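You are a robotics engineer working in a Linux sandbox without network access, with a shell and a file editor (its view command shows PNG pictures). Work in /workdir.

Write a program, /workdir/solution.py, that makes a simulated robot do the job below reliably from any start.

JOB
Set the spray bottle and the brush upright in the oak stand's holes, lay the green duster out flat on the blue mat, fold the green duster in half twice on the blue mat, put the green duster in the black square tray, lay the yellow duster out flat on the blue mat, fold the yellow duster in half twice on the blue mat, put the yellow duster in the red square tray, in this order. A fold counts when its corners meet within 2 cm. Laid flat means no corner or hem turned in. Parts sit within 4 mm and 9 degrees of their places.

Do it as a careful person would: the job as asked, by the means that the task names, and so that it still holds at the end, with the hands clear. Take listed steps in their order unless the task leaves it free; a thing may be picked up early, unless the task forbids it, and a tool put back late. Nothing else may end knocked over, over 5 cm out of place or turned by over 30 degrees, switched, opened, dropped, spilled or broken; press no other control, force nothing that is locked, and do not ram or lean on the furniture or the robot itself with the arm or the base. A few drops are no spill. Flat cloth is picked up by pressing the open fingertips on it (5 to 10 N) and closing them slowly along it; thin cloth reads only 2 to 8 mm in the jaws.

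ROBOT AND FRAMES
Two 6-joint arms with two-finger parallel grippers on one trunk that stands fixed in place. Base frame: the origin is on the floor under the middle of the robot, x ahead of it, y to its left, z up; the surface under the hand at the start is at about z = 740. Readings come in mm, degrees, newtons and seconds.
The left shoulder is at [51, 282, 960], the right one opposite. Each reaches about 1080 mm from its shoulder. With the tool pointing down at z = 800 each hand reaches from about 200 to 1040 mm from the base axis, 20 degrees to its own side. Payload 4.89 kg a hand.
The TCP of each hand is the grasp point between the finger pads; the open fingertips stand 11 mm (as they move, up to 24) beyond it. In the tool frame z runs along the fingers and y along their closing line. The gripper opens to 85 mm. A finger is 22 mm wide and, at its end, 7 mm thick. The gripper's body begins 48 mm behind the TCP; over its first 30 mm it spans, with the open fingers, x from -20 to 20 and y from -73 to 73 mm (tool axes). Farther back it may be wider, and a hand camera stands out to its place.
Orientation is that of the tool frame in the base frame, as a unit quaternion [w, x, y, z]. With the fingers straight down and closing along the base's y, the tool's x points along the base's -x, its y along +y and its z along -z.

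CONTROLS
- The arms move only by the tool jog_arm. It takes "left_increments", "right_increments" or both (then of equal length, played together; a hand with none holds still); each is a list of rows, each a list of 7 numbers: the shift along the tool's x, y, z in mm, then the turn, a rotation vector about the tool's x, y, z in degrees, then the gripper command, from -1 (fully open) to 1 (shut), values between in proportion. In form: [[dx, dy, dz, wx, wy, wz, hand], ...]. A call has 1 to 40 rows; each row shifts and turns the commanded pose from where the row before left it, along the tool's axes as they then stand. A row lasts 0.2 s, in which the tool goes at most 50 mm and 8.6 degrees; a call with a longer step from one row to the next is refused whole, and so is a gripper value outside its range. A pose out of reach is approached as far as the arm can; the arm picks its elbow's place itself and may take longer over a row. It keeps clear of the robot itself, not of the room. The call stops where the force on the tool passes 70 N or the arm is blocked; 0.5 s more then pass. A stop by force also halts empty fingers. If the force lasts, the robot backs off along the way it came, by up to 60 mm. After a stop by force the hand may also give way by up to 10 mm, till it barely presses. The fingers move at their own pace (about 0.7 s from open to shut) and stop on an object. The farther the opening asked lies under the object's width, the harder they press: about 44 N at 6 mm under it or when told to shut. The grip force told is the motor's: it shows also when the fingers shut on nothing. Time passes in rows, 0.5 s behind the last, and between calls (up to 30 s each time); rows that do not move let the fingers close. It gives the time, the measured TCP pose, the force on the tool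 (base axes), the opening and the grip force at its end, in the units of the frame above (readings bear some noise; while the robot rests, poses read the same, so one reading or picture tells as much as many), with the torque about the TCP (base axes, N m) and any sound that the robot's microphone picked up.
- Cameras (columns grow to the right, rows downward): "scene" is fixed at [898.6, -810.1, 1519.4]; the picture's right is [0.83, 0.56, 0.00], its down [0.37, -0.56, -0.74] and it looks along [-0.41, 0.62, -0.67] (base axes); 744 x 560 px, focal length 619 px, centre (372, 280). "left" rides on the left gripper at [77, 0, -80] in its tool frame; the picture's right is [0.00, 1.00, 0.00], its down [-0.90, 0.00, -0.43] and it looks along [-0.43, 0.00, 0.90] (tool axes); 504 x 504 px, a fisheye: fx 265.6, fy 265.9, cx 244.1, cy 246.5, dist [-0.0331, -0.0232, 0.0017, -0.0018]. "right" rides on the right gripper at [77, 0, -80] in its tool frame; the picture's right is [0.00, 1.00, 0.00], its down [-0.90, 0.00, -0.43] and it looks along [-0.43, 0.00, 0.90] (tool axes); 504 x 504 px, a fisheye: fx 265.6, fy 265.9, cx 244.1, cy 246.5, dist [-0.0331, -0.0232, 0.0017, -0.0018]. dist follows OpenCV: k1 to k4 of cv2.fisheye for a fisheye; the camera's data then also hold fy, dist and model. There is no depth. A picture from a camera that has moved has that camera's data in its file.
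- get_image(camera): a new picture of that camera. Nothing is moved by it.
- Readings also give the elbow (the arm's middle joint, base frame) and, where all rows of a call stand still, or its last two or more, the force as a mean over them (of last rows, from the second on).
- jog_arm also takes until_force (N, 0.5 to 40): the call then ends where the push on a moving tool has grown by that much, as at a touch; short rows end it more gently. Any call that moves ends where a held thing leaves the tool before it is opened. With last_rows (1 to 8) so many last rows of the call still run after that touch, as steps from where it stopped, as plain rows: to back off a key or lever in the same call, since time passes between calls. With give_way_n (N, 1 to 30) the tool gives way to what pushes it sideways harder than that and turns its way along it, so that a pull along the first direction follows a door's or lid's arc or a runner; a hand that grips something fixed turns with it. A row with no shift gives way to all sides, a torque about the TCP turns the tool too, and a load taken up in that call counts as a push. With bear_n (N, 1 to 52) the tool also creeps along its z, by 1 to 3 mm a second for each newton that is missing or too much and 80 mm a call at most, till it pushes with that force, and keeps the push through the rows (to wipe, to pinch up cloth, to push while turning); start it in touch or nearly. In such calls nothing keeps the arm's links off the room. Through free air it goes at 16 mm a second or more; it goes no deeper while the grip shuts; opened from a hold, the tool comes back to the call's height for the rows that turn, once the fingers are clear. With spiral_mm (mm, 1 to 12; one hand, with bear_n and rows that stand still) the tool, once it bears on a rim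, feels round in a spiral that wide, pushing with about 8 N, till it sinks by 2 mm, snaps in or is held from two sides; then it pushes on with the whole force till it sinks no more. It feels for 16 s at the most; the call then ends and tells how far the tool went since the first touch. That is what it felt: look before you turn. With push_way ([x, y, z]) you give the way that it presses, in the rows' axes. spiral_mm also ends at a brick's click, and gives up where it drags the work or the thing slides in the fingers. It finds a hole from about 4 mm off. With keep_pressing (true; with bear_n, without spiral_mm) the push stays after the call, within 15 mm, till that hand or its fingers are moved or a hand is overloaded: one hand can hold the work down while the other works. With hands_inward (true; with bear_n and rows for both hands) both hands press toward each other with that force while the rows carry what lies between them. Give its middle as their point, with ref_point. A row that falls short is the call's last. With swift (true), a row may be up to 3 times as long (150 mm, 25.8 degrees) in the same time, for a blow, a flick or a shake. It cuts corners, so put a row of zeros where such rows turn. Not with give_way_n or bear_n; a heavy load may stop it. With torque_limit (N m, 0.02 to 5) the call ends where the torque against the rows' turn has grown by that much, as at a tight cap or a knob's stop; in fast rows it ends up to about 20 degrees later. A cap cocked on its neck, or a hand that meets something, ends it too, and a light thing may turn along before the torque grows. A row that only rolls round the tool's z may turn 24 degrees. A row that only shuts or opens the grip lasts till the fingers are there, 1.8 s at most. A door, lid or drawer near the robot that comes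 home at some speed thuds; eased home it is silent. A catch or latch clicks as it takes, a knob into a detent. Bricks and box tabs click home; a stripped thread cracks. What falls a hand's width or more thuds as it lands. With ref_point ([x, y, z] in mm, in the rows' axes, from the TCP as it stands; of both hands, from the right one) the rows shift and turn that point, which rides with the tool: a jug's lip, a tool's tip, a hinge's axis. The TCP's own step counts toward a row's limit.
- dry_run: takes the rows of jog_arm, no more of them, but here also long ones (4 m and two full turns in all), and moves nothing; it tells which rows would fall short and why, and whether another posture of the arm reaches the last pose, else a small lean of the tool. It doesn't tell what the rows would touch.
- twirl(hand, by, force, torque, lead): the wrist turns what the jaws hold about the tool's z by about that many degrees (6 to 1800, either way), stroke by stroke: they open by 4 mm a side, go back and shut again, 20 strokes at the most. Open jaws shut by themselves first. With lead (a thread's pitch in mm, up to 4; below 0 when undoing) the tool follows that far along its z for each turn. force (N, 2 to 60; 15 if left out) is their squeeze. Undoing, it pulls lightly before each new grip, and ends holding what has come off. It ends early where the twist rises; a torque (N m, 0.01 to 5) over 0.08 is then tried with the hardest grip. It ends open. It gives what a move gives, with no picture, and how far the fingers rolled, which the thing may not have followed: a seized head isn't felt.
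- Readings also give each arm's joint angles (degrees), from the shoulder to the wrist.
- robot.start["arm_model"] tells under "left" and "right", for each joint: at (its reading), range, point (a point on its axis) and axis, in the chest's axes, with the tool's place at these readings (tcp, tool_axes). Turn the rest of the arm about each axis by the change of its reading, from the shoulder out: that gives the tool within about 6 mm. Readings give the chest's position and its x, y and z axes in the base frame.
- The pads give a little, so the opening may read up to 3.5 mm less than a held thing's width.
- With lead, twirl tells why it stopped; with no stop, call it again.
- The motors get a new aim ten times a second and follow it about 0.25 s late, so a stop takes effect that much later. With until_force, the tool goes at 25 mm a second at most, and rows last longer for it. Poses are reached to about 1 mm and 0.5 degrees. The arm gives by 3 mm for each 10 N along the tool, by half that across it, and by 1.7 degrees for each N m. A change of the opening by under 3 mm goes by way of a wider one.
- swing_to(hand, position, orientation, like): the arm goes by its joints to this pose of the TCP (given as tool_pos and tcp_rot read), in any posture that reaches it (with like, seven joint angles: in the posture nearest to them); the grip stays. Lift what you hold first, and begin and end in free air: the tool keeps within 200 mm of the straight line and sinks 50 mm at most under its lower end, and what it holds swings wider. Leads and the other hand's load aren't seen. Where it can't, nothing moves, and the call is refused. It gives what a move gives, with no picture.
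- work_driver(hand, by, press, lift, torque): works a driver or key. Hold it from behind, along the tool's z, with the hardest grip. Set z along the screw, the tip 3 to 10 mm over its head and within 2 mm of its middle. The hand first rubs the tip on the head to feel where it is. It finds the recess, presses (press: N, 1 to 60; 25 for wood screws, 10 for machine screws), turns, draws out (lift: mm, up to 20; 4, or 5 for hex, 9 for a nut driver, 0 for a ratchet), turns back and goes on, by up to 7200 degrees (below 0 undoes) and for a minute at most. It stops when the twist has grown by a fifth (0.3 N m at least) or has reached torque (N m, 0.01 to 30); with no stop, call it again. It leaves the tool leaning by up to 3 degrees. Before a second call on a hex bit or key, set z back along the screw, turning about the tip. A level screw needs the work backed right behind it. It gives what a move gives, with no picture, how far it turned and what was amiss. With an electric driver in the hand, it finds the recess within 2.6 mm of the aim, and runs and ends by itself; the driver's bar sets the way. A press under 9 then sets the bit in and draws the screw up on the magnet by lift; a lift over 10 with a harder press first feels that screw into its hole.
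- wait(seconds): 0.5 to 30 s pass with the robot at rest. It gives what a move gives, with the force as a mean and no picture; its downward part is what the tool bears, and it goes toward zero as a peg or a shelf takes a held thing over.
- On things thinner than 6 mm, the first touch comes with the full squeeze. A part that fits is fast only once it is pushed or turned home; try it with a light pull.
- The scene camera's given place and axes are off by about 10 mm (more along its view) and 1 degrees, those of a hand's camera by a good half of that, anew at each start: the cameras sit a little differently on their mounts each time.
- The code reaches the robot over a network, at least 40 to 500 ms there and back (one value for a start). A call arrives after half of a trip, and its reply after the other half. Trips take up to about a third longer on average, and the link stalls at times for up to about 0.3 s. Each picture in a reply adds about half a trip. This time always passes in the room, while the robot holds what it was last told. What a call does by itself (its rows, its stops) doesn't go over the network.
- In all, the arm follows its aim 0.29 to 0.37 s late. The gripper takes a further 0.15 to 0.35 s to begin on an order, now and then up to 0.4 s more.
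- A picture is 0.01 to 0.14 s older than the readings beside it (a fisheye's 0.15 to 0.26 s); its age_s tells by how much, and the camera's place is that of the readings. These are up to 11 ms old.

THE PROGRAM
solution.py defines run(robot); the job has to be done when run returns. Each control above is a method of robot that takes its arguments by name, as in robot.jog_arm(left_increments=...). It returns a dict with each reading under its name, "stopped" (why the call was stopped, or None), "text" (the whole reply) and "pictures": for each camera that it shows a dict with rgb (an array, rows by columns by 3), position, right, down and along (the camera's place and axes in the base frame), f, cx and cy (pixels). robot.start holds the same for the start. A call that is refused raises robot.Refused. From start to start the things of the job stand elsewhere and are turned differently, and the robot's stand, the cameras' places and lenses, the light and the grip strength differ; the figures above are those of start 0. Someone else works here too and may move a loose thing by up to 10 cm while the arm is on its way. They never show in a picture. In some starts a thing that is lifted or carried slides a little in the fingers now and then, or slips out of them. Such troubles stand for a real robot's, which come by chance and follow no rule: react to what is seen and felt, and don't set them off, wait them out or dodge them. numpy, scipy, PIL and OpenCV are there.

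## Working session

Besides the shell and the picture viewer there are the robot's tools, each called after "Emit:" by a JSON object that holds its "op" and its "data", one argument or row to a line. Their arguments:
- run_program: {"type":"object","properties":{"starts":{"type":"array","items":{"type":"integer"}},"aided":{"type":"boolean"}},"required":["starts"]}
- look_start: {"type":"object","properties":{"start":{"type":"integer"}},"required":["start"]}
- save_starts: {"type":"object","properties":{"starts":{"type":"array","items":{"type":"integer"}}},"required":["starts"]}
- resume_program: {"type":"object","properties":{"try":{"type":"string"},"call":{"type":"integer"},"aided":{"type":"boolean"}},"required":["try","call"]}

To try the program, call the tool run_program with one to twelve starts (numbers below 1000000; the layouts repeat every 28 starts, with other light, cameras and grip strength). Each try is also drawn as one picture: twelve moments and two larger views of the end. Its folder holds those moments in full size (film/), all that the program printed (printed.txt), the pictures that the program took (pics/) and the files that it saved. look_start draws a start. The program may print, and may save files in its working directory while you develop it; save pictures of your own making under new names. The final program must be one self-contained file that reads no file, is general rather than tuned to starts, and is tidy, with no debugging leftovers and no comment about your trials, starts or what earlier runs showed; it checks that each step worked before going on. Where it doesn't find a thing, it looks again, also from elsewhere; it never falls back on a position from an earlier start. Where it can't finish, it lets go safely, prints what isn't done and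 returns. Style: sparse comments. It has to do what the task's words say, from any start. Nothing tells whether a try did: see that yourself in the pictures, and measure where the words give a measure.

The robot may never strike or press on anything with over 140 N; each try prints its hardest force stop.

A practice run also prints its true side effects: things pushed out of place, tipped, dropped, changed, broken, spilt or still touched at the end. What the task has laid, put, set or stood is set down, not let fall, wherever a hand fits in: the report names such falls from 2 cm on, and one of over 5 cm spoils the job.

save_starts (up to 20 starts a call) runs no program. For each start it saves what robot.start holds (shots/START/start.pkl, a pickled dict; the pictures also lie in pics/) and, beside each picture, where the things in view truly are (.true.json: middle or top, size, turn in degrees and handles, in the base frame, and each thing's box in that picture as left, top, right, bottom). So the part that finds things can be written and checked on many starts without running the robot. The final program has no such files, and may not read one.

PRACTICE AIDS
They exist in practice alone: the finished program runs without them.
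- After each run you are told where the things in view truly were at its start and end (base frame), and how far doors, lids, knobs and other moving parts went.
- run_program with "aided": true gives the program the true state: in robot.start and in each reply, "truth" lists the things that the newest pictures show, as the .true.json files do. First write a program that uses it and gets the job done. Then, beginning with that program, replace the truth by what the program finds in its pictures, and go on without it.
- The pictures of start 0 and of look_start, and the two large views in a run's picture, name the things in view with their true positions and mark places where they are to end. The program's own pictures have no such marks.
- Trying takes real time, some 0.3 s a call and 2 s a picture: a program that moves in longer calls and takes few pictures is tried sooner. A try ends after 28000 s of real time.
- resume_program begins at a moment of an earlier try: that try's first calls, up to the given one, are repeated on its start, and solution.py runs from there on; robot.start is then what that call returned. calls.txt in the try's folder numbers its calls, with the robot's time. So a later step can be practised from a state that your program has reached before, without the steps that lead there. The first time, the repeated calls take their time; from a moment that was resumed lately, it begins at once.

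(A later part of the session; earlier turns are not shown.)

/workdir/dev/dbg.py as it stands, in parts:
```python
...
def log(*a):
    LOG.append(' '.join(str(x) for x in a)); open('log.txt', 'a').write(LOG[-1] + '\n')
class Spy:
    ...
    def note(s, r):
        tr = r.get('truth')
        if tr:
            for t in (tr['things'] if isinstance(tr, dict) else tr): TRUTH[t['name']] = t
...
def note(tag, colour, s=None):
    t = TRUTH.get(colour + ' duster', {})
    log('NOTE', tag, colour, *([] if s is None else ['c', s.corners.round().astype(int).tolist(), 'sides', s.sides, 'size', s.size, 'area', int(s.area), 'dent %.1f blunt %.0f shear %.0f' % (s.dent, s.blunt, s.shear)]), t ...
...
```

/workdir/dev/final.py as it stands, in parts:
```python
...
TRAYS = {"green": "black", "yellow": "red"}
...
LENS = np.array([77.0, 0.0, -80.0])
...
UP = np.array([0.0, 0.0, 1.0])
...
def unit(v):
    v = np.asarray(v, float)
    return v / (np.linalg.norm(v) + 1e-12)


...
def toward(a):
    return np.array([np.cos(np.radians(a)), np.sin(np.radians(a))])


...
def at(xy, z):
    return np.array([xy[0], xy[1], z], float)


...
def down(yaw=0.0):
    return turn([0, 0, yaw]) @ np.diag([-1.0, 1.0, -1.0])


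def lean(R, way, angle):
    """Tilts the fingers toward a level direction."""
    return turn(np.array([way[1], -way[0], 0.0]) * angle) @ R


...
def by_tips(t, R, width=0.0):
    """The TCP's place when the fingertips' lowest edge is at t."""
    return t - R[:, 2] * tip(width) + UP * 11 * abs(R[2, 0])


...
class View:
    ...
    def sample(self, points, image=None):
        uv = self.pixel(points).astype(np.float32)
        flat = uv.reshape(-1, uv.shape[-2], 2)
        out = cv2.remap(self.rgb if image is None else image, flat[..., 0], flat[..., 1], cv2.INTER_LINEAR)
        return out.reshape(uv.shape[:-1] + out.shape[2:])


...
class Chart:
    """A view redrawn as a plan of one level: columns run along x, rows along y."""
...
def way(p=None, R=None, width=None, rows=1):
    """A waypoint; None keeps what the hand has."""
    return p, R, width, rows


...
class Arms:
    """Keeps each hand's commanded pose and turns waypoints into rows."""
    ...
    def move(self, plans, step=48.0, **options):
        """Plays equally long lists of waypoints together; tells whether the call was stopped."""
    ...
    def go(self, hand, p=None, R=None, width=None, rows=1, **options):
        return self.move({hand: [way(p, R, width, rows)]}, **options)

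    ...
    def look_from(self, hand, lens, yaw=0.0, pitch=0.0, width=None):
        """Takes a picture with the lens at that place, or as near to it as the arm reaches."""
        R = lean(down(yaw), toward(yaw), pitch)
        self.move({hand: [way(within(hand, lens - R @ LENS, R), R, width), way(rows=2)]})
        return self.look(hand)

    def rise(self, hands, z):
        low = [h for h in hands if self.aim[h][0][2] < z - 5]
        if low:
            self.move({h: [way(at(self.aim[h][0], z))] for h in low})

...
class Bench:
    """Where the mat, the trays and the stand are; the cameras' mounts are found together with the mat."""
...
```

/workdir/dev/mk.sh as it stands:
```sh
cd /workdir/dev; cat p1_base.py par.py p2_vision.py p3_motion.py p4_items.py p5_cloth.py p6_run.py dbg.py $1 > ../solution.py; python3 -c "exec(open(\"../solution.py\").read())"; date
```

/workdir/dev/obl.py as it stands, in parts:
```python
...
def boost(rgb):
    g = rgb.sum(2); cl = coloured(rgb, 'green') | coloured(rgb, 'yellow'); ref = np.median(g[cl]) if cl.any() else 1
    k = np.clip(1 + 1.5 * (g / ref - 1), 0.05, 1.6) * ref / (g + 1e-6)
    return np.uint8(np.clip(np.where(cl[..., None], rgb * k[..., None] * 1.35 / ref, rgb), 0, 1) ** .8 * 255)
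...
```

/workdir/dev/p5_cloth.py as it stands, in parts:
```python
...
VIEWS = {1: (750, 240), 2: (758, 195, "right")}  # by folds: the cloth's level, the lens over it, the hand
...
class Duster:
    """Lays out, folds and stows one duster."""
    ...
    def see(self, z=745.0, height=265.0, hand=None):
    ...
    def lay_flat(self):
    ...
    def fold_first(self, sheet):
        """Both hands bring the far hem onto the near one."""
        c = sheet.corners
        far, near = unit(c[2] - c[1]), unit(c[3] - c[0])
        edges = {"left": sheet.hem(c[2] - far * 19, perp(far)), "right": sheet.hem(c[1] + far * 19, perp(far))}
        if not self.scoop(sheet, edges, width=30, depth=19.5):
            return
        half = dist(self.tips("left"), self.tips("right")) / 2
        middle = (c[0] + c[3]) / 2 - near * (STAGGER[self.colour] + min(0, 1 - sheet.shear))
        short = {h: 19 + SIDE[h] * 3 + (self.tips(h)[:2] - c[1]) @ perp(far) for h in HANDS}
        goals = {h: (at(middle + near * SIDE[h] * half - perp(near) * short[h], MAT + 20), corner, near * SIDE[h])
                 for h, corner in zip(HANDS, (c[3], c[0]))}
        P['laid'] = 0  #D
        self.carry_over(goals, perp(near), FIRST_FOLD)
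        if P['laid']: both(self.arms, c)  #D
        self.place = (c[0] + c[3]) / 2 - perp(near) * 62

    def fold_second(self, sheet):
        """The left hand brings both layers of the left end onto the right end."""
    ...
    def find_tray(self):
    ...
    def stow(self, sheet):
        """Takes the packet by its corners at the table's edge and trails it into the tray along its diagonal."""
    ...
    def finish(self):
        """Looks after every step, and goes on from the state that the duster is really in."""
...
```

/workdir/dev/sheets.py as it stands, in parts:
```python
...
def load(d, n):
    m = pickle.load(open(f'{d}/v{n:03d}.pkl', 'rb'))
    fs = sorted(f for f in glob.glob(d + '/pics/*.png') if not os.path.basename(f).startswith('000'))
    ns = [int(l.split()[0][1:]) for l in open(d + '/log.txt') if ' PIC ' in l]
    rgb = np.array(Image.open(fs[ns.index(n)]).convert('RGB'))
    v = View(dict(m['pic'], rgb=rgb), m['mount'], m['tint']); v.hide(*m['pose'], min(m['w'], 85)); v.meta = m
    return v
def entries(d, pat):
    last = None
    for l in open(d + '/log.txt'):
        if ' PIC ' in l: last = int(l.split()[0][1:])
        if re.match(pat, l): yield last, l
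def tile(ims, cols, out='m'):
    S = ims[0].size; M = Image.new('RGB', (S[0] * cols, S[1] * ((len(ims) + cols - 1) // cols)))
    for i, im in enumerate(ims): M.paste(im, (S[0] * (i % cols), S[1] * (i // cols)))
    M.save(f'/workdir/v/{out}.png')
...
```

```bash
cd /workdir/runs; diff 055_start112/solution.py 056_start100/solution.py; echo ======; diff 056_start100/solution.py 058_start47/solution.py; cat ../dev/fv.py
```

```text
956,957c956,957
< STAGGER = {"green": 6.5, "yellow": 10.0}  # the first fold's shift to the right; the second fold's bend takes it up
< FIRST_FOLD = SimpleNamespace(height=102.5, span=130.5, tolerance=2, gain=1.0, shorten=1.5, least=-5, tilt=30, rise=7)
---
> STAGGER = {"green": 6.5, "yellow": 8.5}  # the first fold's shift to the right; the second fold's bend takes it up
> FIRST_FOLD = SimpleNamespace(height=102.5, span=131.0, tolerance=2, gain=1.35, shorten=1.5, least=-5, tilt=30, rise=7)
1267c1267
<             if not lost and abs(miss) < fold.tolerance + ease and abs(slant - 2) < 7 + ease:
---
>             if not lost and abs(miss) < fold.tolerance + ease and abs(slant - 1) < 5.5 + ease:
1273c1273
<             twist += 0.6 * (slant - np.clip(slant, -3, 7))
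---
>             twist += 0.6 * (slant - np.clip(slant, -2, 4))
1292c1292
<         if len(hands) == 2: both(self.arms, 'out2')  #D
---
>         P['laid'] = 1  #D
1306a1307
>         P['laid'] = 0  #D
1307a1309
>         if P['laid']: both(self.arms, c)  #D
1538,1539c1540,1542
< def both(arms, tag):
<     for h in HANDS: arms.look(h); log('SHOT', tag, h)
---
> def both(arms, c):
>     arms.park('right')
>     for h, k in zip(HANDS, (3, 0)): arms.look_from('left', at(c[k] + [3, -8], 940), 0, 0, 85); log('SHOT out2', h)
1575c1578
< def setup(robot): P.update(oblique=1)
---
> def setup(robot): P.update(oblique=1, skip=1)
======
1156c1156
<         aside = np.clip(max(680 - mat[0], 0) / 2 - mat[1] / 4, -18, 20)
---
>         aside = np.clip(max(680 - mat[0], 0) / 5 - mat[1] / 4, -18, 10)
1265c1265,1266
<             lost = not (abs(miss) < 13 and abs(slant) < 18)
---
>             lost = not (-13 < miss < 16 and abs(slant) < 18)
>             even = abs(slant - 1.5) < 6.5 + ease and fold.span - min(lengths) < 4.2 + ease
1267c1268
<             if not lost and abs(miss) < fold.tolerance + ease and abs(slant - 1) < 5.5 + ease:
---
>             if even and not lost and abs(miss) < fold.tolerance + ease:
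1273c1274
<             twist += 0.6 * (slant - np.clip(slant, -2, 4))
---
>             twist = min(twist + 0.6 * (slant - np.clip(slant, -2, 5)), 2.5)
1316,1317c1317,1320
<         edges = {"left": sheet.hem(c[3] + perp(along) * 50, along)}
<         if not self.scoop(sheet, edges, width=39, depth=28, z=750, tilt=10, force=9, least=4):
---
>         hem = sheet.hem(c[3] + perp(along) * 50, along)
>         room = self.bench.mat[1] + self.bench.half[1] - hem[0][1]  # the outer finger has to stand on the mat
>         width = 28 + np.clip(room - 4, 3, 11)
>         if not self.scoop(sheet, {"left": hem}, width, depth=28, z=750, tilt=10, force=9, least=4):
1434,1442c1437,1446
<             for folds in {0: (1, 0), 1: (2, 1, 0), 2: (2, 0)}[folds]:
<                 if folds:
<                     sheet = self.see(*VIEWS[folds])
<                     note('stow' if self.is_stowed(sheet) else 'pushed' if was == 2 else f'fold{folds}', self.colour, sheet)  #D
<                     if folds == 2 and P.get('oblique') and (was == 1 and self.is_folded(sheet, 2)): above(self.arms, sheet.corners[0], self.colour[0] + (' tray' if was == 2 else ' mat'), sheet.yaw, 1)  #D
<                     if folds == 2 and self.is_stowed(sheet):
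<                         return
<                     if self.is_folded(sheet, folds):
<                         break
---
>             possible, folds = {0: [1], 1: [2, 1], 2: [2]}[folds], 0
>             for n in possible:
>                 sheet = self.see(*VIEWS[n])
>                 note('stow' if self.is_stowed(sheet) else 'pushed' if was == 2 else f'fold{n}', self.colour, sheet)  #D
>                 if n == 2 and P.get('oblique') and (was == 1 and self.is_folded(sheet, 2)): above(self.arms, sheet.corners[0], self.colour[0] + ' mat', sheet.yaw, 1)  #D
>                 if n == 2 and self.is_stowed(sheet):
>                     return
>                 if self.is_folded(sheet, n):
>                     folds = n
>                     break
# views of a final-build run from its own pictures
from sheets import *
import json
def pic(f):
    p=json.load(open(f)); p['rgb']=np.array(Image.open(f[:-4]+'png').convert('RGB')); return p
def show(v,c,r,z,S,t,tick):
    g=Chart(v,c,r,z,2*r/S).rgb[:S,:S]; g=g+0.8*(g-cv2.GaussianBlur(g,(0,0),4)); g=g/np.percentile(g[S//4:-S//4,S//4:-S//4],97)*0.9
    im=Image.fromarray(np.uint8(g.clip(0,1)*255).transpose(1,0,2)[::-1,::-1].copy()); D=ImageDraw.Draw(im)
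    for i in np.arange(0,S,tick*S/2/r): D.line((i,S-4,i,S),fill='black'); D.line((0,i,4,i),fill='black')
    D.text((6,2),t,fill=(255,0,255)); return im
S=160; ims=[]
for d in sorted(glob.glob('/workdir/runs/'+sys.argv[1]),key=lambda d:int(d.split('start')[1])):
    fs=[f for f in sorted(glob.glob(d+'/pics/*.json')) if 'scene' not in f and '/000' not in f]; name=d.split('start')[1]
    ps=[pic(f) for f in fs[:7]]; vs={h:[View(p,np.zeros(6)) for p,f in zip(ps,fs) if h in os.path.basename(f)] for h in HANDS}
    mount,mat,half=calibrate(vs); tint={h:np.median([v.tint for v in vs[h]],0) for h in HANDS}
    col='green'; keep={}; story=[]
    for f in fs[7:]:
        m=json.load(open(f)); z=m['position'][2]; h='left' if 'left' in os.path.basename(f) else 'right'
        if abs(m['right'][1]-1)>0.01 or z<945: continue
        k=2 if abs(z-953)<4 else 1 if abs(z-990)<4 and h=='left' else 0 if h=='left' else None
        if k is None:
            if not keep and abs(z-985)<2.5: story.append('o')
            continue
        v=View(pic(f),mount[h],tint[h]); s=find_sheet(v,col,v.pos[:2]+[40,0],420,(745,750,758)[k])
        if not s or not s.whole: continue
        if k==2 and s.centre[1]<mat[1]-200: k=3
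        story.append(f'{"sFGT"[k]}{s.area/1000:.0f}')
        if k<2: keep.pop((col,2),None)
        if k!=2 or (col,2) not in keep: keep[col,k]=(v,s)
        if k==3 and col=='green': col='yellow'; story.append('|')
    print(name,' '.join(story),open(d+'/printed.txt').read())
    for col in TRAYS:
        for k,what in ((0,'flat'),(1,3),(1,0),(2,0),(3,'tray'),(3,3)):
            if (col,k) not in keep: ims.append(Image.new('RGB',(S,S))); continue
            v,s=keep[col,k]
            if k==0: ims.append(show(v,s.middle,170,745,S,name,50))
            elif what=='tray': ims.append(show(v,s.middle,110,758,S,'tray',50))
            else: ims.append(show(v,s.corners[what]+unit(s.centre-s.corners[what])*12,32,(0,750,758,760)[k],S,f'f{k}',10))
tile(ims,12)
```

```bash
cd /workdir; grep -nE "def (pat|press|smooth|iron|tamp|flatten|stroke|wipe)\w*" dev/*.py dev/bak1/* runs/*/solution.py | awk -F: '{print $1,$3}' | sed -E 's/_start[0-9]+//' | sort | uniq -c | head -30; grep -h "top_z" -r runs/*/log.txt | head -3 | cut -c1-300; grep -hE "^NOTE (fold2|stow|fold1|sheet)" runs/*/log.txt | grep -v None | awk '{print $2,$NF}' | sort | uniq -c | awk '{printf "%s %s x%s; ", $2,$3,$1}'; echo; python3 -c "
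import json,glob
t=json.load(open(glob.glob('/workdir/shots/0/pics/*scene*.true.json')[0])); t=t['things'] if isinstance(t,dict) else t
print([x for x in t if 'duster' in x['name']])"
```

```text
      1 dev/bak1/p5_cloth.py         def path(*marks)
      1 dev/final.py         def path(*marks)
      1 dev/final_057.py         def path(*marks)
      1 dev/old4_p5.py     def smooth(self, sheet)
      1 dev/old6_p5.py         def path(*marks)
      1 dev/old6_p5.py     def smooth(self, sheet)
      1 dev/old7_p5.py         def path(*marks)
      1 dev/p5_cloth.py         def path(*marks)
      1 dev/xlib.py     def path(s, plans, step=40, turn=8, tag='', **kw)
      1 dev/xlib.py def flatten(x, name, goal)
      1 runs/003/solution.py     def path(s, plans, step=40, turn=8, tag='', **kw)
      1 runs/004/solution.py     def path(s, plans, step=40, turn=8, tag='', **kw)
      1 runs/005/solution.py     def path(s, plans, step=40, turn=8, tag='', **kw)
      1 runs/006/solution.py     def path(s, plans, step=40, turn=8, tag='', **kw)
      2 runs/007/solution.py     def path(s, plans, step=40, turn=8, tag='', **kw)
      2 runs/007/solution.py def flatten(x, name, goal)
      2 runs/008/solution.py     def path(s, plans, step=40, turn=8, tag='', **kw)
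      2 runs/008/solution.py def flatten(x, name, goal)
      6 runs/009/solution.py     def path(s, plans, step=40, turn=8, tag='', **kw)
      6 runs/009/solution.py def flatten(x, name, goal)
      2 runs/022/solution.py     def stroke(self, strokes, force, z=765)
      4 runs/031/solution.py     def smooth(self, sheet)
      8 runs/036/solution.py         def path(*marks)
      6 runs/037/solution.py         def path(*marks)
      8 runs/038/solution.py         def path(*marks)
      6 runs/039/solution.py         def path(*marks)
      8 runs/040/solution.py         def path(*marks)
      4 runs/041/solution.py         def path(*marks)
      4 runs/042/solution.py         def path(*marks)
      4 runs/042/solution.py     def smooth(self, sheet)
spray bottle (array([ 976.9, -523.5]), np.float64(246.3747073371085)) {'centre': [978.0, -523.0, 756.0], 'yaw': 66.0, 'tilt': 0, 'foot_top_z': [740.0, 772.0]} {'centre': [968.0, -545.0, 798.0], 'yaw': 92.0, 'tilt': 0, 'foot_top_z': [748.0, 848.0]} {'centre': [734.0, -461.0, 780.0], 'yaw': -69.0, 'ti
brush (array([ 975.7, -523.3]), np.float64(246.0892262903363)) {'centre': [978.0, -523.0, 756.0], 'yaw': 66.0, 'tilt': 0, 'foot_top_z': [740.0, 772.0]} {'centre': [968.0, -545.0, 798.0], 'yaw': 92.0, 'tilt': 0, 'foot_top_z': [748.0, 848.0]} {'centre': [989.0, -497.0, 788.0], 'yaw': -21.0, 'tilt': 0,
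spray bottle (array([ 736.3, -509.1]), np.float64(150.76170080842562)) {'centre': [738.0, -509.0, 756.0], 'yaw': -30.0, 'tilt': 0, 'foot_top_z': [740.0, 772.0]} {'centre': [716.0, -498.0, 798.0], 'yaw': 136.0, 'tilt': 0, 'foot_top_z': [748.0, 848.0]} {'centre': [579.0, -487.0, 780.0], 'yaw': 69.0, '
fold1 750.0 x2; fold1 751.0 x6; fold1 753.0 x1; fold1 754.0 x1; fold1 755.0 x1; fold1 757.0 x1; fold1 758.0 x1; fold1 759.0 x13; fold1 760.0 x24; fold1 761.0 x21; fold1 762.0 x9; fold1 763.0 x8; fold1 764.0 x2; fold1 765.0 x1; fold1 766.0 x2; fold1 768.0 x1; fold1 770.0 x1; fold1 778.0 x1; fold1 782.0 x1; fold1 787.0 x1; fold2 754.0 x1; fold2 755.0 x1; fold2 758.0 x1; fold2 761.0 x1; fold2 769.0 x1; fold2 770.0 x1; fold2 771.0 x4; fold2 772.0 x14; fold2 773.0 x5; fold2 774.0 x4; fold2 775.0 x1; fold2 776.0 x6; fold2 777.0 x7; fold2 778.0 x7; fold2 780.0 x7; fold2 781.0 x7; fold2 782.0 x5; fold2 783.0 x5; fold2 784.0 x3; fold2 785.0 x1; fold2 787.0 x1; fold2 788.0 x3; fold2 789.0 x1; fold2 792.0 x1; fold2 795.0 x2; fold2 797.0 x1; fold2 802.0 x2; sheet 749.0 x7; sheet 750.0 x8; sheet 751.0 x17; sheet 752.0 x13; sheet 753.0 x21; sheet 754.0 x28; sheet 755.0 x13; sheet 756.0 x11; sheet 757.0 x9; sheet 758.0 x13; sheet 759.0 x5; sheet 760.0 x4; sheet 761.0 x2; sheet 763.0 x2; sheet 764.0 x7; sheet 766.0 x4; sheet 767.0 x8; sheet 768.0 x24; sheet 769.0 x13; sheet 770.0 x9; sheet 771.0 x11; sheet 772.0 x10; sheet 773.0 x11; sheet 774.0 x6; sheet 775.0 x6; sheet 776.0 x8; sheet 777.0 x58; sheet 778.0 x78; sheet 779.0 x4; sheet 780.0 x1; sheet 781.0 x3; sheet 782.0 x1; sheet 783.0 x4; sheet 784.0 x2; sheet 785.0 x1; sheet 786.0 x1; sheet 787.0 x1; sheet 788.0 x1; sheet 789.0 x1; sheet 790.0 x1; sheet 791.0 x1; sheet 793.0 x1; sheet 795.0 x1; stow 772.0 x1; stow 773.0 x1; stow 774.0 x2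; stow 775.0 x1; stow 776.0 x5; stow 777.0 x1; stow 778.0 x4; stow 779.0 x2; stow 780.0 x3; stow 781.0 x5; stow 782.0 x4; stow 783.0 x6; stow 784.0 x4; stow 785.0 x4; stow 786.0 x5; stow 787.0 x1; stow 788.0 x4; stow 789.0 x3; stow 791.0 x3; stow 792.0 x2; stow 793.0 x3; stow 794.0 x3; stow 795.0 x1; stow 796.0 x3; stow 799.0 x1; stow 800.0 x2; stow 802.0 x1; stow 805.0 x2; stow 824.0 x1; 
[{'name': 'green duster', 'centre': [512.0, 360.0, 751.0], 'corners': [[629.0, 251.0, 743.0], [593.0, 498.0, 743.0], [402.0, 473.0, 743.0], [433.0, 222.0, 743.0]], 'top_z': 777.0, 'box': [462, 144, 578, 224]}, {'name': 'duster tray black', 'top': [513.0, -275.0, 744.0], 'size': [164.0, 164.0], 'yaw': -26.0}, {'name': 'yellow duster', 'centre': [791.0, 385.0, 753.0], 'corners': [[875.0, 251.0, 744.0], [883.0, 507.0, 744.0], [703.0, 517.0, 744.0], [712.0, 264.0, 743.0]], 'top_z': 778.0, 'box': [595, 168, 711, 266]}, {'name': 'duster tray red', 'top': [757.0, -238.0, 744.0], 'size': [164.0, 164.0], 'yaw': -95.0}]
```

```bash
cd /workdir; cat dev/cor.py | head -30; python3 - <<'X'
import glob,pickle
n=0
for d in sorted(glob.glob('/workdir/runs/0[34]*'))[::-1]:
    fs=sorted(glob.glob(d+'/v*.pkl'))
    if not fs: continue
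    t=pickle.load(open(fs[-1],'rb'))['truth']
    if t.get('green duster'):
        print(d); last=None
        for f in fs:
            g=pickle.load(open(f,'rb'))['truth'].get('green duster')
            if g: g={k:v for k,v in g.items() if k not in('box','name')}
            if g!=last: print(f[-7:-4],g)
            last=g
        n+=1
        if n>0: break
X
grep -n -A22 "def smooth" dev/old6_p5.py
```

```text
from sheets import *
ims = []; S = 160; reach = 40
for d in sorted(glob.glob('/workdir/runs/' + sys.argv[1])):
  for h in HANDS:
    c = None
    for n, l in entries(d, 'NOTE sheet|' + sys.argv[2]):
        if l.startswith('NOTE'): c = np.array(eval(re.search(r' c (\[\[.*?\]\])', l).group(1))); continue
        v = load(d, n)
        if v.meta['hand'] != h: continue
        m = c[3 if h == 'left' else 0]; cc = m + [15, -15 * SIDE[h]]
        ch = Chart(v, cc, reach, 746, 2 * reach / S); rgb = ch.rgb[:S, :S]
        g = rgb.sum(2); cl = coloured(rgb, 'green') | coloured(rgb, 'yellow'); ref = np.median(g[cl]) if cl.any() else 1
        k = np.clip(1 + 1.6 * (g / ref - 1), 0.1, 1.6) * ref / (g + 1e-6)
        rgb = np.where(cl[..., None], rgb * k[..., None] * 1.35 / ref, rgb)
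        im = Image.fromarray(np.uint8(np.clip(rgb, 0, 1) ** .8 * 255).transpose(1, 0, 2)[::-1, ::-1].copy()); D = ImageDraw.Draw(im)
        px = lambda p: (S / 2 - (p[1] - cc[1]) * S / 2 / reach, S / 2 - (p[0] - cc[0]) * S / 2 / reach)
        x, y = px(m); D.ellipse((x - 2, y - 2, x + 2, y + 2), fill='red')
        for i in range(0, S, 20): D.line((i, S - 4, i, S), fill='black'); D.line((0, i, 4, i), fill='black')
        D.text((6, 2), d.split('_')[-1][5:] + f' #{n} ' + ' '.join(l.split()[1:3]), fill=(255, 0, 255)); ims.append(im)
tile(ims, int(sys.argv[3]))
358:    def smooth(self, sheet):
359-        """Strokes the top layer toward its corner."""
360-        arms, c = self.arms, sheet.corners
361-        along = unit(c[1] - c[2])
362-        start, R = c[3] + along * P['s_from'] + perp(along) * P['s_in'], down(heading(along) + 90)
363-        arms.rise(["right"], 860)
364-        arms.move({"right": [way(by_tips(at(start, z), R), R, 0) for z in (830, 772)] + [way(rows=2)]})
365-        arms.move({"right": [way(rows=6)]}, bear_n=P['s_n'])
366-        arms.move({"right": [way(arms.aim["right"][0] + at(along * P['s_by'], 0), rows=8), way(rows=2)]}, bear_n=P['s_n'])
367-        arms.go("right", arms.aim["right"][0] + UP * 40, rows=5)
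368-
369-    # stowing
370-
371-    def find_tray(self):
372-        bench = self.bench
373-        bench.trays[self.tray] = None
374-        for _ in bench.survey():
375-            if bench.trays[self.tray]:
376-                near = bench.trays[self.tray][0]
377-                view = self.arms.look_from("right", at(near - [25, 0], 1000))
378-                bench.trays[self.tray] = find_tray(view, self.tray, near, 220, bench.front)
379-            if bench.trays[self.tray]:
380-                return
```

```bash
cd /workdir; python3 - <<'X'
import glob,pickle
n=0
for d in sorted(glob.glob('/workdir/runs/0*'))[::-1]:
    fs=sorted(glob.glob(d+'/v*.pkl'))
    if not fs: continue
    t=pickle.load(open(fs[-1],'rb'))['truth']
    if t.get('green duster'):
        print(d); last=None
        for f in fs:
            g=pickle.load(open(f,'rb'))['truth'].get('green duster')
            if g: g={k:v for k,v in g.items() if k not in('box','name')}
            if g!=last: print(f[-7:-4],g)
            last=g
        n+=1
        if n>0: break
X
grep -l "corners" runs/*/log.txt runs/*/printed.txt | head -20; grep -h "corners" runs/00[5-9]*/log.txt runs/00[5-9]*/printed.txt 2>/dev/null| cut -c1-260 | head -20; cat dev/m_f2.py
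```

```text
/workdir/runs/026_start7
003 {'centre': [675.0, 397.0, 751.0], 'corners': [[793.0, 289.0, 743.0], [755.0, 536.0, 743.0], [564.0, 509.0, 743.0], [597.0, 258.0, 743.0]], 'top_z': 777.0}
040 {'centre': [724.0, 38.0, 745.0], 'corners': [[852.0, -97.0, 749.0], [854.0, 160.0, 753.0], [600.0, 168.0, 749.0], [597.0, -94.0, 748.0]], 'top_z': 753.0}
052 {'centre': [665.0, 37.0, 750.0], 'corners': [[724.0, -92.0, 745.0], [724.0, 169.0, 758.0], [609.0, 169.0, 749.0], [597.0, -90.0, 746.0]], 'top_z': 774.0}
053 {'centre': [665.0, 37.0, 750.0], 'corners': [[724.0, -92.0, 745.0], [724.0, 169.0, 758.0], [609.0, 169.0, 749.0], [597.0, -90.0, 747.0]], 'top_z': 774.0}
055 {'centre': [662.0, 37.0, 749.0], 'corners': [[722.0, -92.0, 746.0], [725.0, 169.0, 758.0], [608.0, 169.0, 748.0], [600.0, -100.0, 751.0]], 'top_z': 759.0}
070 {'centre': [660.0, -32.0, 757.0], 'corners': [[722.0, -88.0, 745.0], [726.0, 24.0, 755.0], [596.0, 28.0, 752.0], [600.0, -96.0, 752.0]], 'top_z': 795.0}
073 {'centre': [660.0, -25.0, 757.0], 'corners': [[722.0, -88.0, 745.0], [727.0, 27.0, 752.0], [596.0, 38.0, 757.0], [600.0, -96.0, 751.0]], 'top_z': 795.0}
075 {'centre': [660.0, -30.0, 755.0], 'corners': [[727.0, 27.0, 751.0], [596.0, 39.0, 755.0], [596.0, -94.0, 759.0], [721.0, -99.0, 769.0]], 'top_z': 778.0}
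096 {'centre': [687.0, -130.0, 827.0], 'corners': [[752.0, -97.0, 799.0], [630.0, -88.0, 760.0], [637.0, -182.0, 879.0], [731.0, -176.0, 881.0]], 'top_z': 906.0}
101 {'centre': [689.0, -216.0, 761.0], 'corners': [[746.0, -296.0, 759.0], [710.0, -122.0, 750.0], [632.0, -130.0, 777.0], [629.0, -296.0, 753.0]], 'top_z': 786.0}
113 {'centre': [677.0, -32.0, 758.0], 'corners': [[741.0, -113.0, 758.0], [738.0, 14.0, 754.0], [619.0, 54.0, 759.0], [613.0, -109.0, 763.0]], 'top_z': 782.0}
124 {'centre': [686.0, -321.0, 827.0], 'corners': [[737.0, -278.0, 868.0], [620.0, -271.0, 747.0], [624.0, -350.0, 783.0], [766.0, -360.0, 818.0]], 'top_z': 893.0}
129 {'centre': [684.0, -247.0, 761.0], 'corners': [[758.0, -297.0, 775.0], [744.0, -168.0, 754.0], [633.0, -188.0, 754.0], [615.0, -317.0, 778.0]], 'top_z': 794.0}
141 {'centre': [674.0, -26.0, 761.0], 'corners': [[741.0, -104.0, 754.0], [706.0, 35.0, 770.0], [581.0, 26.0, 752.0], [611.0, -88.0, 745.0]], 'top_z': 788.0}
152 {'centre': [696.0, -306.0, 812.0], 'corners': [[762.0, -283.0, 797.0], [764.0, -222.0, 761.0], [622.0, -257.0, 750.0], [628.0, -379.0, 799.0]], 'top_z': 899.0}
157 {'centre': [697.0, -254.0, 762.0], 'corners': [[767.0, -221.0, 755.0], [613.0, -195.0, 750.0], [603.0, -298.0, 767.0], [775.0, -285.0, 770.0]], 'top_z': 791.0}
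276 {'centre': [697.0, -254.0, 761.0], 'corners': [[767.0, -221.0, 755.0], [613.0, -195.0, 750.0], [603.0, -298.0, 767.0], [775.0, -285.0, 769.0]], 'top_z': 791.0}
runs/003_start0/printed.txt
P = dict(in1=32, short1=29, bias=8, z1=762, arc1=105, tilt1=30, in2=58, w2=44, d2=32, t2=10, f2=7, short2=0, z2=770, arc2=100, tilt2=25)
VAR = {0: {}, 2: dict(t2=12, w2=32, d2=22), 4: dict(t2=20, w2=32, d2=22), 5: dict(t2=8, w2=50, d2=40), 8: dict(t2=0, w2=32, d2=22, f2=10), 9: dict(t2=16, w2=40, d2=28, f2=9)}
def peeks(arms, s, tag):
    peek(arms, 'right', s.corners[0], 0, tag); peek(arms, 'right', s.corners[0], 90, tag)
def run(robot):
    P.update(VAR.get(which(robot), {})); log('PAR', P)
    arms = Arms(Spy(robot))
    bench = Bench(arms); colour = 'green'
    d = Duster(arms, bench, colour, 'black')
    s = d.lay_flat()
    d.fold_first(s)
    s = d.see(750, 990); note('fold1', colour, s)
    SHOTS.append(1)
    d.fold_second(s)
    SHOTS.clear()
    s = d.see(758, 950, 'right'); note('fold2', colour, s)
    peeks(arms, s, 'fold2')
```

```bash
cd /workdir/dev; cat > m_p.py <<'X'

def views(arms, xy, tag):
    arms.rise(['right'], 870); arms.look_from('right', at(xy, 900), 0, 0, 85)
    log('TOP', tag, json.dumps([np.round(xy).tolist()]))
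    arms.go('right', *[(lambda R: (at(xy + [-75, 8], 850) - R @ LENS, R))(lean(down(), toward(0), 55))][0])
    arms.look_from('right', at(xy + [-75, 8], 781), 0, 55, 85); log('LOW', tag, json.dumps([np.round(xy).tolist()]))
    arms.go('right', arms.aim['right'][0] + UP * 80)
def pat(arms, p, yaw, width, force, rows=8):
    R = down(yaw)
    arms.rise(['right'], 860)
    arms.move({'right': [way(by_tips(at(p, z), R, width), R, width) for z in (830, 790)] + [way(by_tips(at(p, 764), R, width), rows=5)]})
    arms.move({'right': [way(rows=rows)]}, bear_n=force)
    arms.go('right', arms.aim['right'][0] + UP * 45, rows=6)
def run(robot):
    arms = Arms(Spy(robot)); bench = Bench(arms); colour = 'green'
    d = Duster(arms, bench, colour)
    d.fold_first(d.lay_flat())
    s = d.see(*VIEWS[1]); note('fold1', colour, s)
    d.fold_second(s); d.find_tray()
    s = d.see(*VIEWS[2]); note('fold2', colour, s)
    c = s.corners; u, w = unit(c[1] - c[0]), unit(c[3] - c[0])
    views(arms, c[0], 'before')
    pat(arms, c[0] + u * 52 + w * 16, s.yaw, 0, 15); views(arms, c[0], 'ridge')
    pat(arms, c[0] + u * 14 + w * 14, s.yaw, 0, 15); views(arms, c[0], 'corner')
    pat(arms, c[0] + u * 33 + w * 14, s.yaw, 0, 30, 20); views(arms, c[0], 'hard')
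    d.stow(d.see(*VIEWS[2])); s = d.see(*VIEWS[2]); views(arms, s.corners[0], 'pushed')
X
cat > pv.py <<'X'
from sheets import *
import json
exec(open('obl.py').read().split('for d in')[0].split('import json')[1])
K=int(sys.argv[2]); S=int(sys.argv[3]) if len(sys.argv)>3 else 192; ims=[]
for d in sorted(glob.glob('/workdir/runs/' + sys.argv[1]),key=lambda d:int(d.split('start')[1])):
    row=[]
    for n,l in entries(d,'TOP|LOW'):
        v=load(d,n); c=np.array(json.loads(l[l.index('[['):]))[0]
        if l[0]=='T': im=boost(Chart(v,c+[14,8],32,760,64/S).rgb[:S,:S]).transpose(1,0,2)[::-1,::-1].copy()
        else:
            m=np.linspace(-32,32,S); g=v.sample(at(c+[0,8],756)+m[None,:,None]*[0,-1,0]+m[:,None,None]*[0,0,-1]); im=np.uint8((g/np.percentile(g,97)).clip(0,1)**0.6*255)
        im=Image.fromarray(im); D=ImageDraw.Draw(im)
        for i in np.arange(0,S,S/6.4): D.line((i,S-4,i,S),fill='black'); D.line((0,i,4,i),fill='black')
        D.text((6,2),d.split('start')[1]+' '+l[4:l.index('[[')],fill=(255,0,255)); row.append(im)
    ims+=row+[Image.new('RGB',(S,S))]*(-len(row)%K)
tile(ims,K)
X
sh mk.sh m_p.py
```

```text
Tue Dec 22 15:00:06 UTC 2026
```

Emit:
{"op": "run_program", "data": {
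  "starts": [2,3,6,12],
  "aided": true
}}

```text
start 2: the program ran to its end; ended at 220 s after 127 calls; force stops 0; side effects: none; picture: runs/059_start2/film.png
truly, at the start (base frame, mm): oak stand middle [738.0, -509.0, 756.0], turned -30.0 degrees; spray bottle middle [567.0, -556.0, 790.0], turned 78.0 degrees; dusting brush middle [579.0, -487.0, 780.0], turned 69.0 degrees; green duster middle [570.0, 314.0, 751.0]; blue mat top [685.0, -5.0, 742.0], turned -90.0 degrees; duster tray black top [553.0, -294.0, 744.0], turned -85.0 degrees; yellow duster middle [833.0, 340.0, 753.0]; duster tray red top [792.0, -311.0, 744.0], turned -116.0 degrees
truly, at the end (base frame, mm): oak stand middle [738.0, -509.0, 756.0], turned -30.0 degrees; spray bottle middle [567.0, -556.0, 790.0], turned 78.0 degrees; dusting brush middle [579.0, -487.0, 780.0], turned 69.0 degrees; green duster middle [474.0, -77.0, 752.0]; blue mat top [685.0, -5.0, 742.0], turned -90.0 degrees; duster tray black top [553.0, -294.0, 744.0], turned -85.0 degrees; yellow duster middle [833.0, 340.0, 753.0]; duster tray red top [792.0, -311.0, 744.0], turned -116.0 degrees; square tray middle [553.0, -294.0, 750.0], turned -85.0 degrees; square tray middle [792.0, -311.0, 750.0], turned -116.0 degrees

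start 3: the program ran to its end; ended at 255 s after 136 calls; force stops 0; side effects: none; picture: runs/059_start3/film.png
truly, at the start (base frame, mm): oak stand middle [765.0, -453.0, 756.0], turned 174.0 degrees; spray bottle middle [628.0, -413.0, 790.0], turned 136.0 degrees; dusting brush middle [762.0, -379.0, 780.0], turned -47.0 degrees; green duster middle [672.0, 395.0, 751.0]; blue mat top [785.0, 45.0, 742.0], turned -90.0 degrees; duster tray black top [679.0, -232.0, 744.0], turned -89.0 degrees; yellow duster middle [955.0, 356.0, 753.0]; duster tray red top [915.0, -266.0, 744.0], turned -104.0 degrees; square tray middle [679.0, -232.0, 750.0], turned -89.0 degrees; square tray middle [915.0, -266.0, 750.0], turned -104.0 degrees
truly, at the end (base frame, mm): oak stand middle [765.0, -453.0, 756.0], turned 174.0 degrees; spray bottle middle [628.0, -413.0, 790.0], turned 136.0 degrees; dusting brush middle [762.0, -379.0, 780.0], turned -47.0 degrees; green duster middle [575.0, -28.0, 751.0]; blue mat top [785.0, 45.0, 742.0], turned -90.0 degrees; duster tray black top [679.0, -232.0, 744.0], turned -89.0 degrees; yellow duster middle [955.0, 356.0, 753.0]; duster tray red top [915.0, -266.0, 744.0], turned -104.0 degrees; square tray middle [679.0, -232.0, 750.0], turned -89.0 degrees; square tray middle [915.0, -266.0, 750.0], turned -104.0 degrees

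start 6: the program ran to its end; ended at 248 s after 142 calls; force stops 0; side effects: none; picture: runs/059_start6/film.png
truly, at the start (base frame, mm): oak stand middle [776.0, -469.0, 756.0], turned 163.0 degrees; spray bottle middle [504.0, -462.0, 790.0], turned 164.0 degrees; dusting brush middle [564.0, -474.0, 780.0], turned -70.0 degrees; green duster middle [582.0, 394.0, 751.0]; blue mat top [685.0, 45.0, 742.0], turned -90.0 degrees; duster tray black top [573.0, -279.0, 744.0], turned -89.0 degrees; yellow duster middle [832.0, 382.0, 753.0]; duster tray red top [779.0, -281.0, 744.0], turned -81.0 degrees; square tray middle [573.0, -279.0, 750.0], turned -89.0 degrees; square tray middle [779.0, -281.0, 750.0], turned -81.0 degrees
truly, at the end (base frame, mm): oak stand middle [776.0, -469.0, 756.0], turned 163.0 degrees; spray bottle middle [504.0, -462.0, 790.0], turned 164.0 degrees; dusting brush middle [564.0, -474.0, 780.0], turned -70.0 degrees; green duster middle [475.0, -27.0, 752.0]; blue mat top [685.0, 45.0, 742.0], turned -90.0 degrees; duster tray black top [573.0, -279.0, 744.0], turned -89.0 degrees; yellow duster middle [832.0, 382.0, 753.0]; duster tray red top [779.0, -281.0, 744.0], turned -81.0 degrees; square tray middle [573.0, -279.0, 750.0], turned -89.0 degrees; square tray middle [779.0, -281.0, 750.0], turned -81.0 degrees

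start 12: the program ran to its end; ended at 333 s after 162 calls; force stops 0; side effects: none; picture: runs/059_start12/film.png
truly, at the start (base frame, mm): oak stand middle [897.0, -408.0, 756.0], turned 159.0 degrees; spray bottle middle [737.0, -453.0, 790.0], turned -26.0 degrees; dusting brush middle [661.0, -470.0, 780.0], turned 59.0 degrees; green duster middle [615.0, 381.0, 751.0]; blue mat top [735.0, 45.0, 742.0], turned -90.0 degrees; duster tray black top [616.0, -261.0, 744.0], turned -87.0 degrees; yellow duster middle [874.0, 402.0, 753.0]; duster tray red top [870.0, -240.0, 744.0], turned -78.0 degrees
truly, at the end (base frame, mm): oak stand middle [897.0, -408.0, 756.0], turned 159.0 degrees; spray bottle middle [737.0, -453.0, 790.0], turned -26.0 degrees; dusting brush middle [661.0, -470.0, 780.0], turned 59.0 degrees; green duster middle [528.0, -35.0, 753.0]; blue mat top [735.0, 45.0, 742.0], turned -90.0 degrees; duster tray black top [616.0, -261.0, 744.0], turned -87.0 degrees; yellow duster middle [874.0, 402.0, 753.0]; duster tray red top [870.0, -240.0, 744.0], turned -78.0 degrees; square tray middle [616.0, -261.0, 750.0], turned -87.0 degrees; square tray middle [870.0, -240.0, 750.0], turned -78.0 degrees
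```

```bash
cd /workdir/dev; python3 pv.py '059*' 10; python3 - <<'X'
import sys; sys.argv=['x']
from sheets import *
for d in sorted(glob.glob('/workdir/runs/059*')):
    print(d[-8:],[(l[4:l.index('[[')],load(d,n).meta['truth']['green duster']['top_z'],load(d,n).meta['truth']['green duster']['centre'][2]) for n,l in entries(d,'TOP')])
X
```

```text
_start12 [('before ', 776.0, 755.0), ('ridge ', 775.0, 755.0), ('corner ', 775.0, 755.0), ('hard ', 774.0, 755.0), ('pushed ', 775.0, 753.0)]
9_start2 [('before ', 772.0, 755.0), ('ridge ', 772.0, 755.0), ('corner ', 772.0, 755.0), ('hard ', 772.0, 755.0), ('pushed ', 772.0, 752.0)]
9_start3 [('before ', 778.0, 754.0), ('ridge ', 777.0, 754.0), ('corner ', 777.0, 754.0), ('hard ', 776.0, 754.0), ('pushed ', 777.0, 751.0)]
9_start6 [('before ', 779.0, 755.0), ('ridge ', 779.0, 755.0), ('corner ', 779.0, 755.0), ('hard ', 778.0, 755.0), ('pushed ', 778.0, 752.0)]
```

View /workdir/v/m.png

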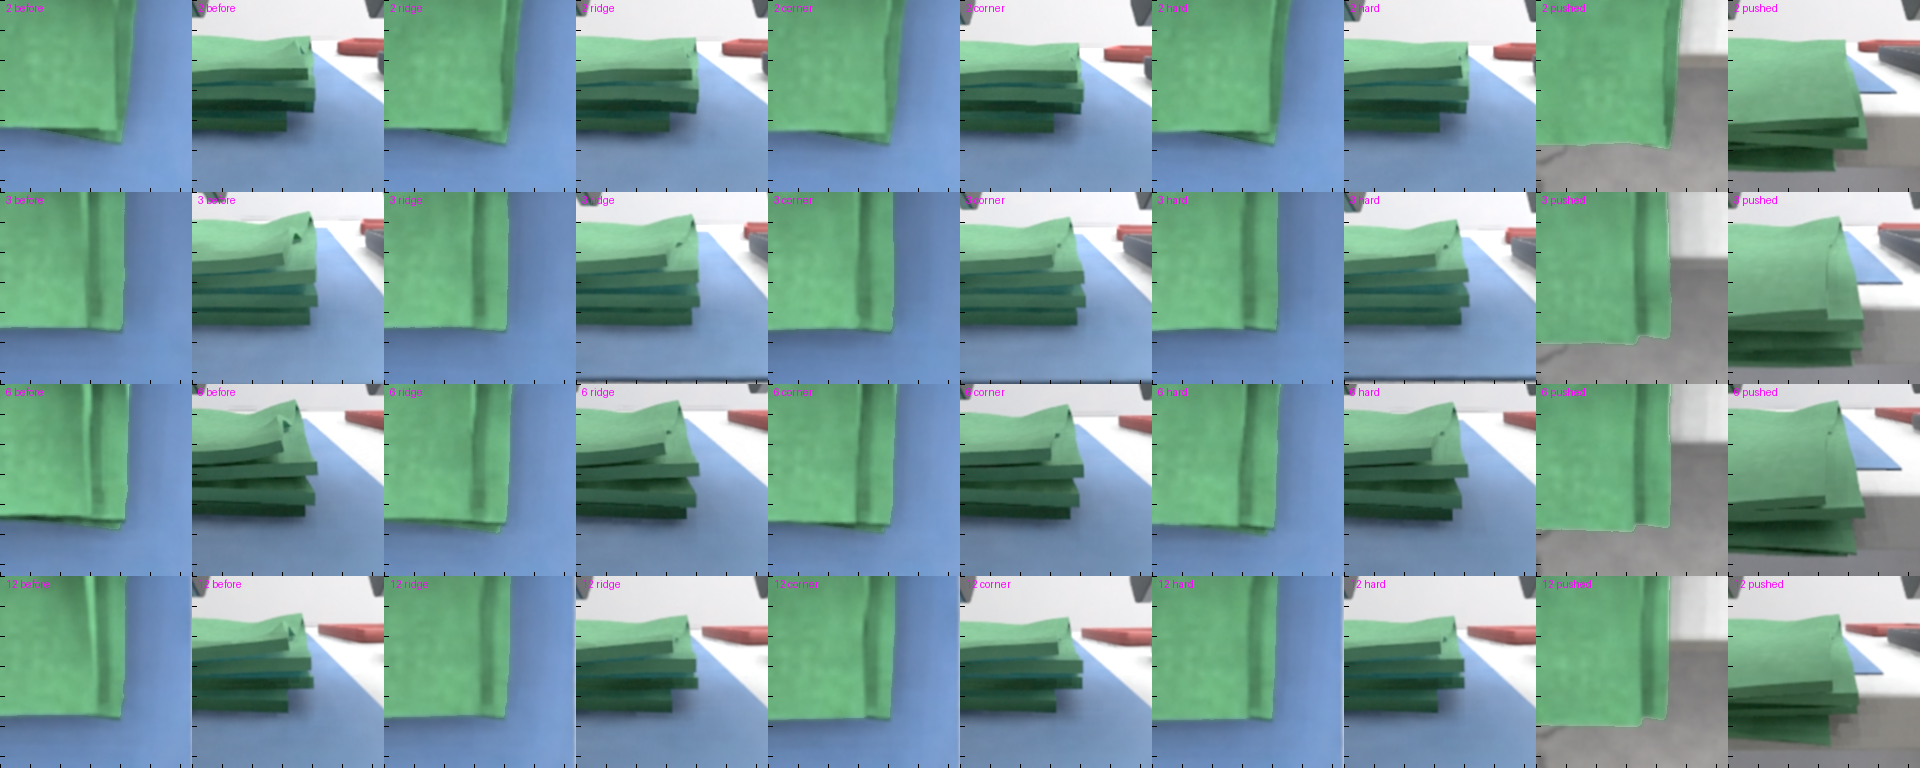

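```bash
cd /workdir/dev; python3 o3.py '056*' 12
```

```text
(no output)
```

View /workdir/v/m.png

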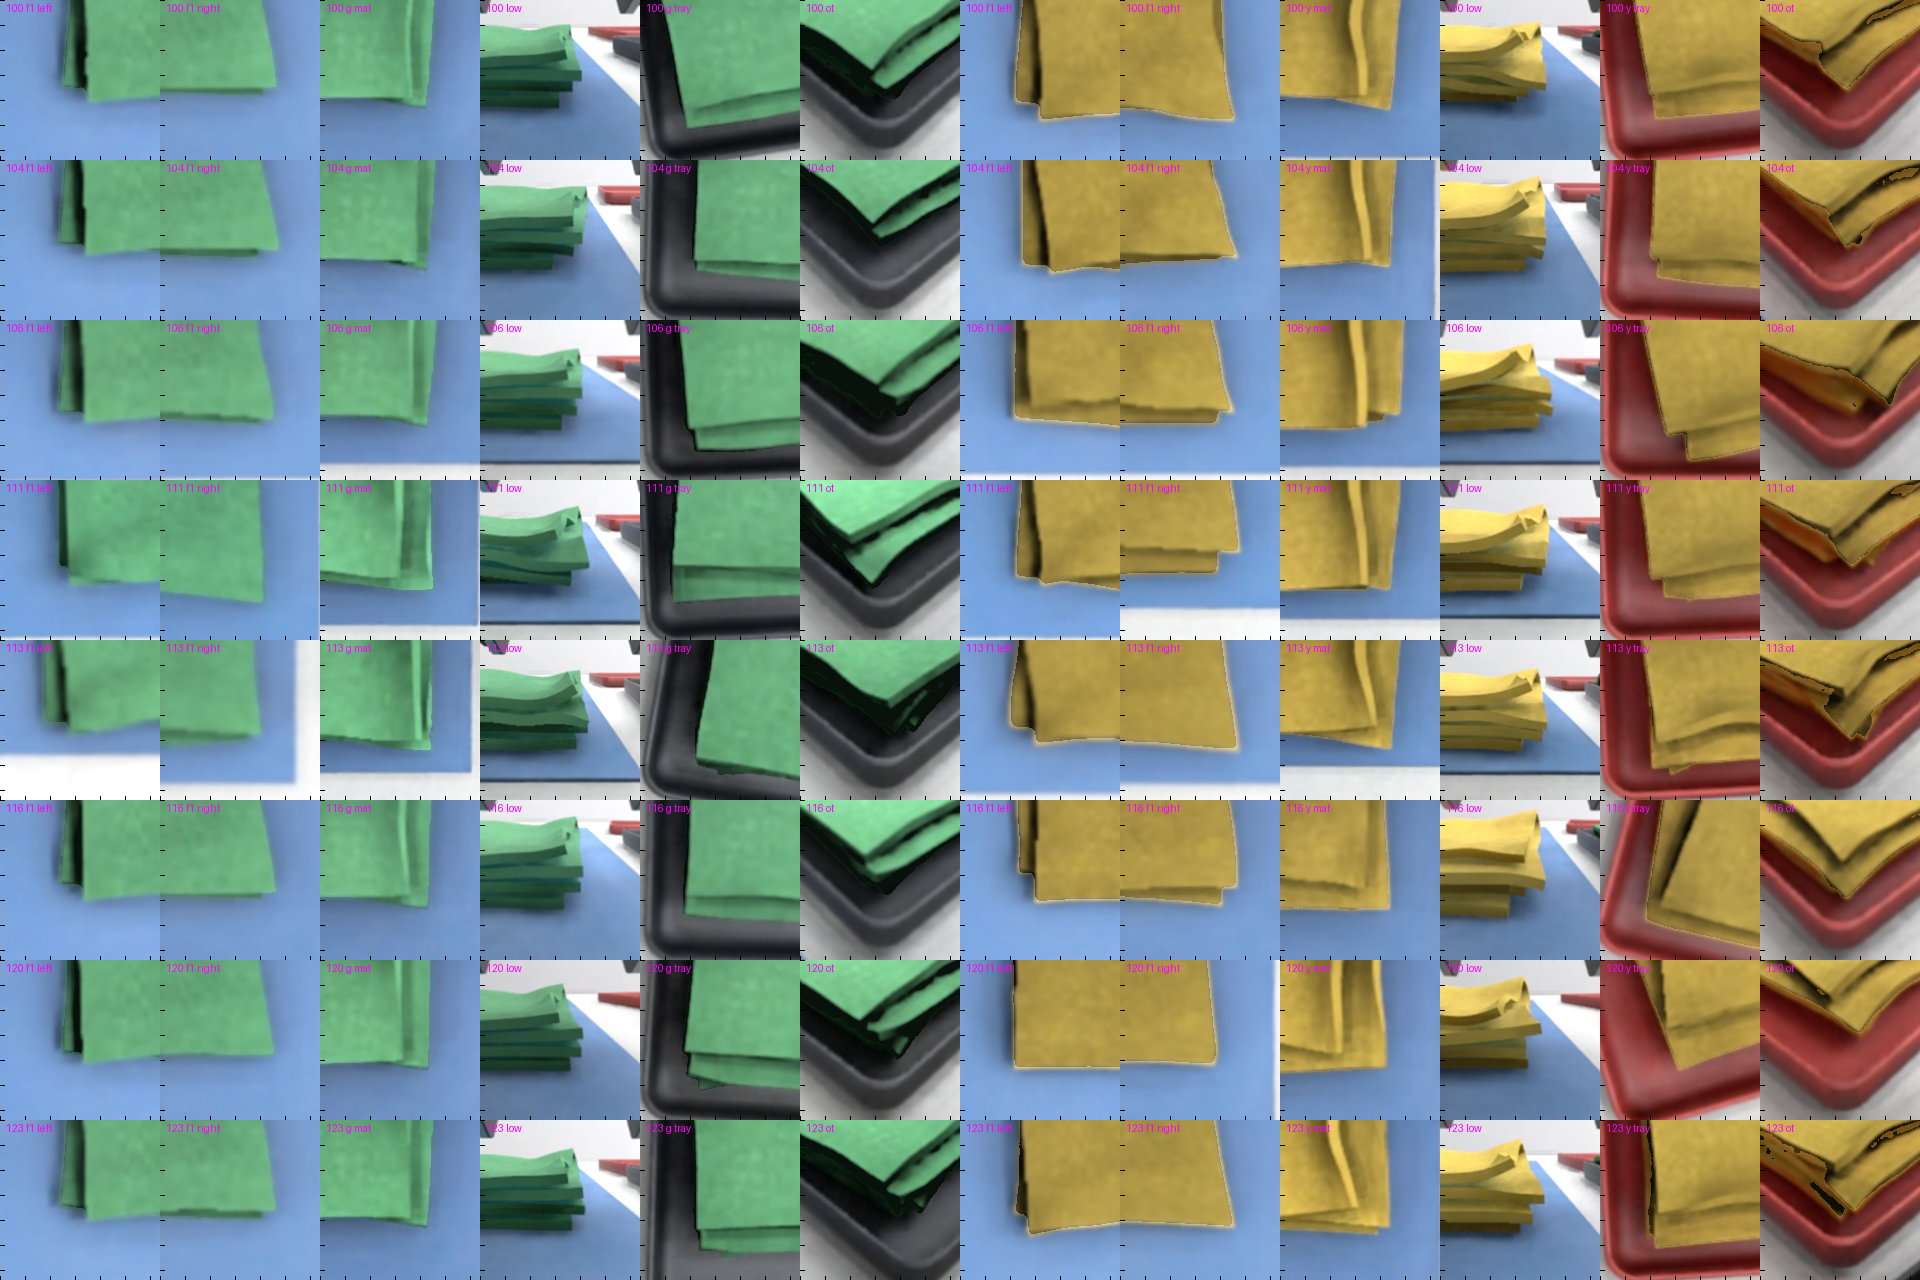

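```bash
cd /workdir/dev; python3 - <<'X'
s=open('p5_cloth.py').read()
s=s.replace('STAGGER = {"green": 6.5, "yellow": 8.5}  #','STAGGER = 8.5  #').replace("STAGGER[self.colour]","STAGGER")
open('p5_cloth.py','w').write(s)
s=open('m_p.py').read()
s=s[:s.index('def run(')]+'''def run(robot):
    arms = Arms(Spy(robot)); bench = Bench(arms)
    push = Duster.push_out
    def pushed(self, s, by):
        c = s.corners; u, w = unit(c[1] - c[0]), unit(c[3] - c[0])
        if self.colour == 'yellow': views(arms, c[0], 'before')
        pat(arms, c[0] + u * 48 + w * 17, s.yaw, 0, 12); views(arms, c[0], 'ridge')
        push(self, s, by)
    Duster.push_out = pushed
    for colour in TRAYS:
        d = Duster(arms, bench, colour); d.finish(); tray = bench.trays[d.tray]
        xy = tray[0] - toward(tray[1] - 45) * 88
        arms.look_from('right', at(xy, 900), 0, 0, 85); log('TOP', 'tray', json.dumps([np.round(xy + [-4, -16]).tolist()]))
'''
open('m_p.py','w').write(s)
X
sh mk.sh m_p.py
```

```text
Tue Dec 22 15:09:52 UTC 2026
```

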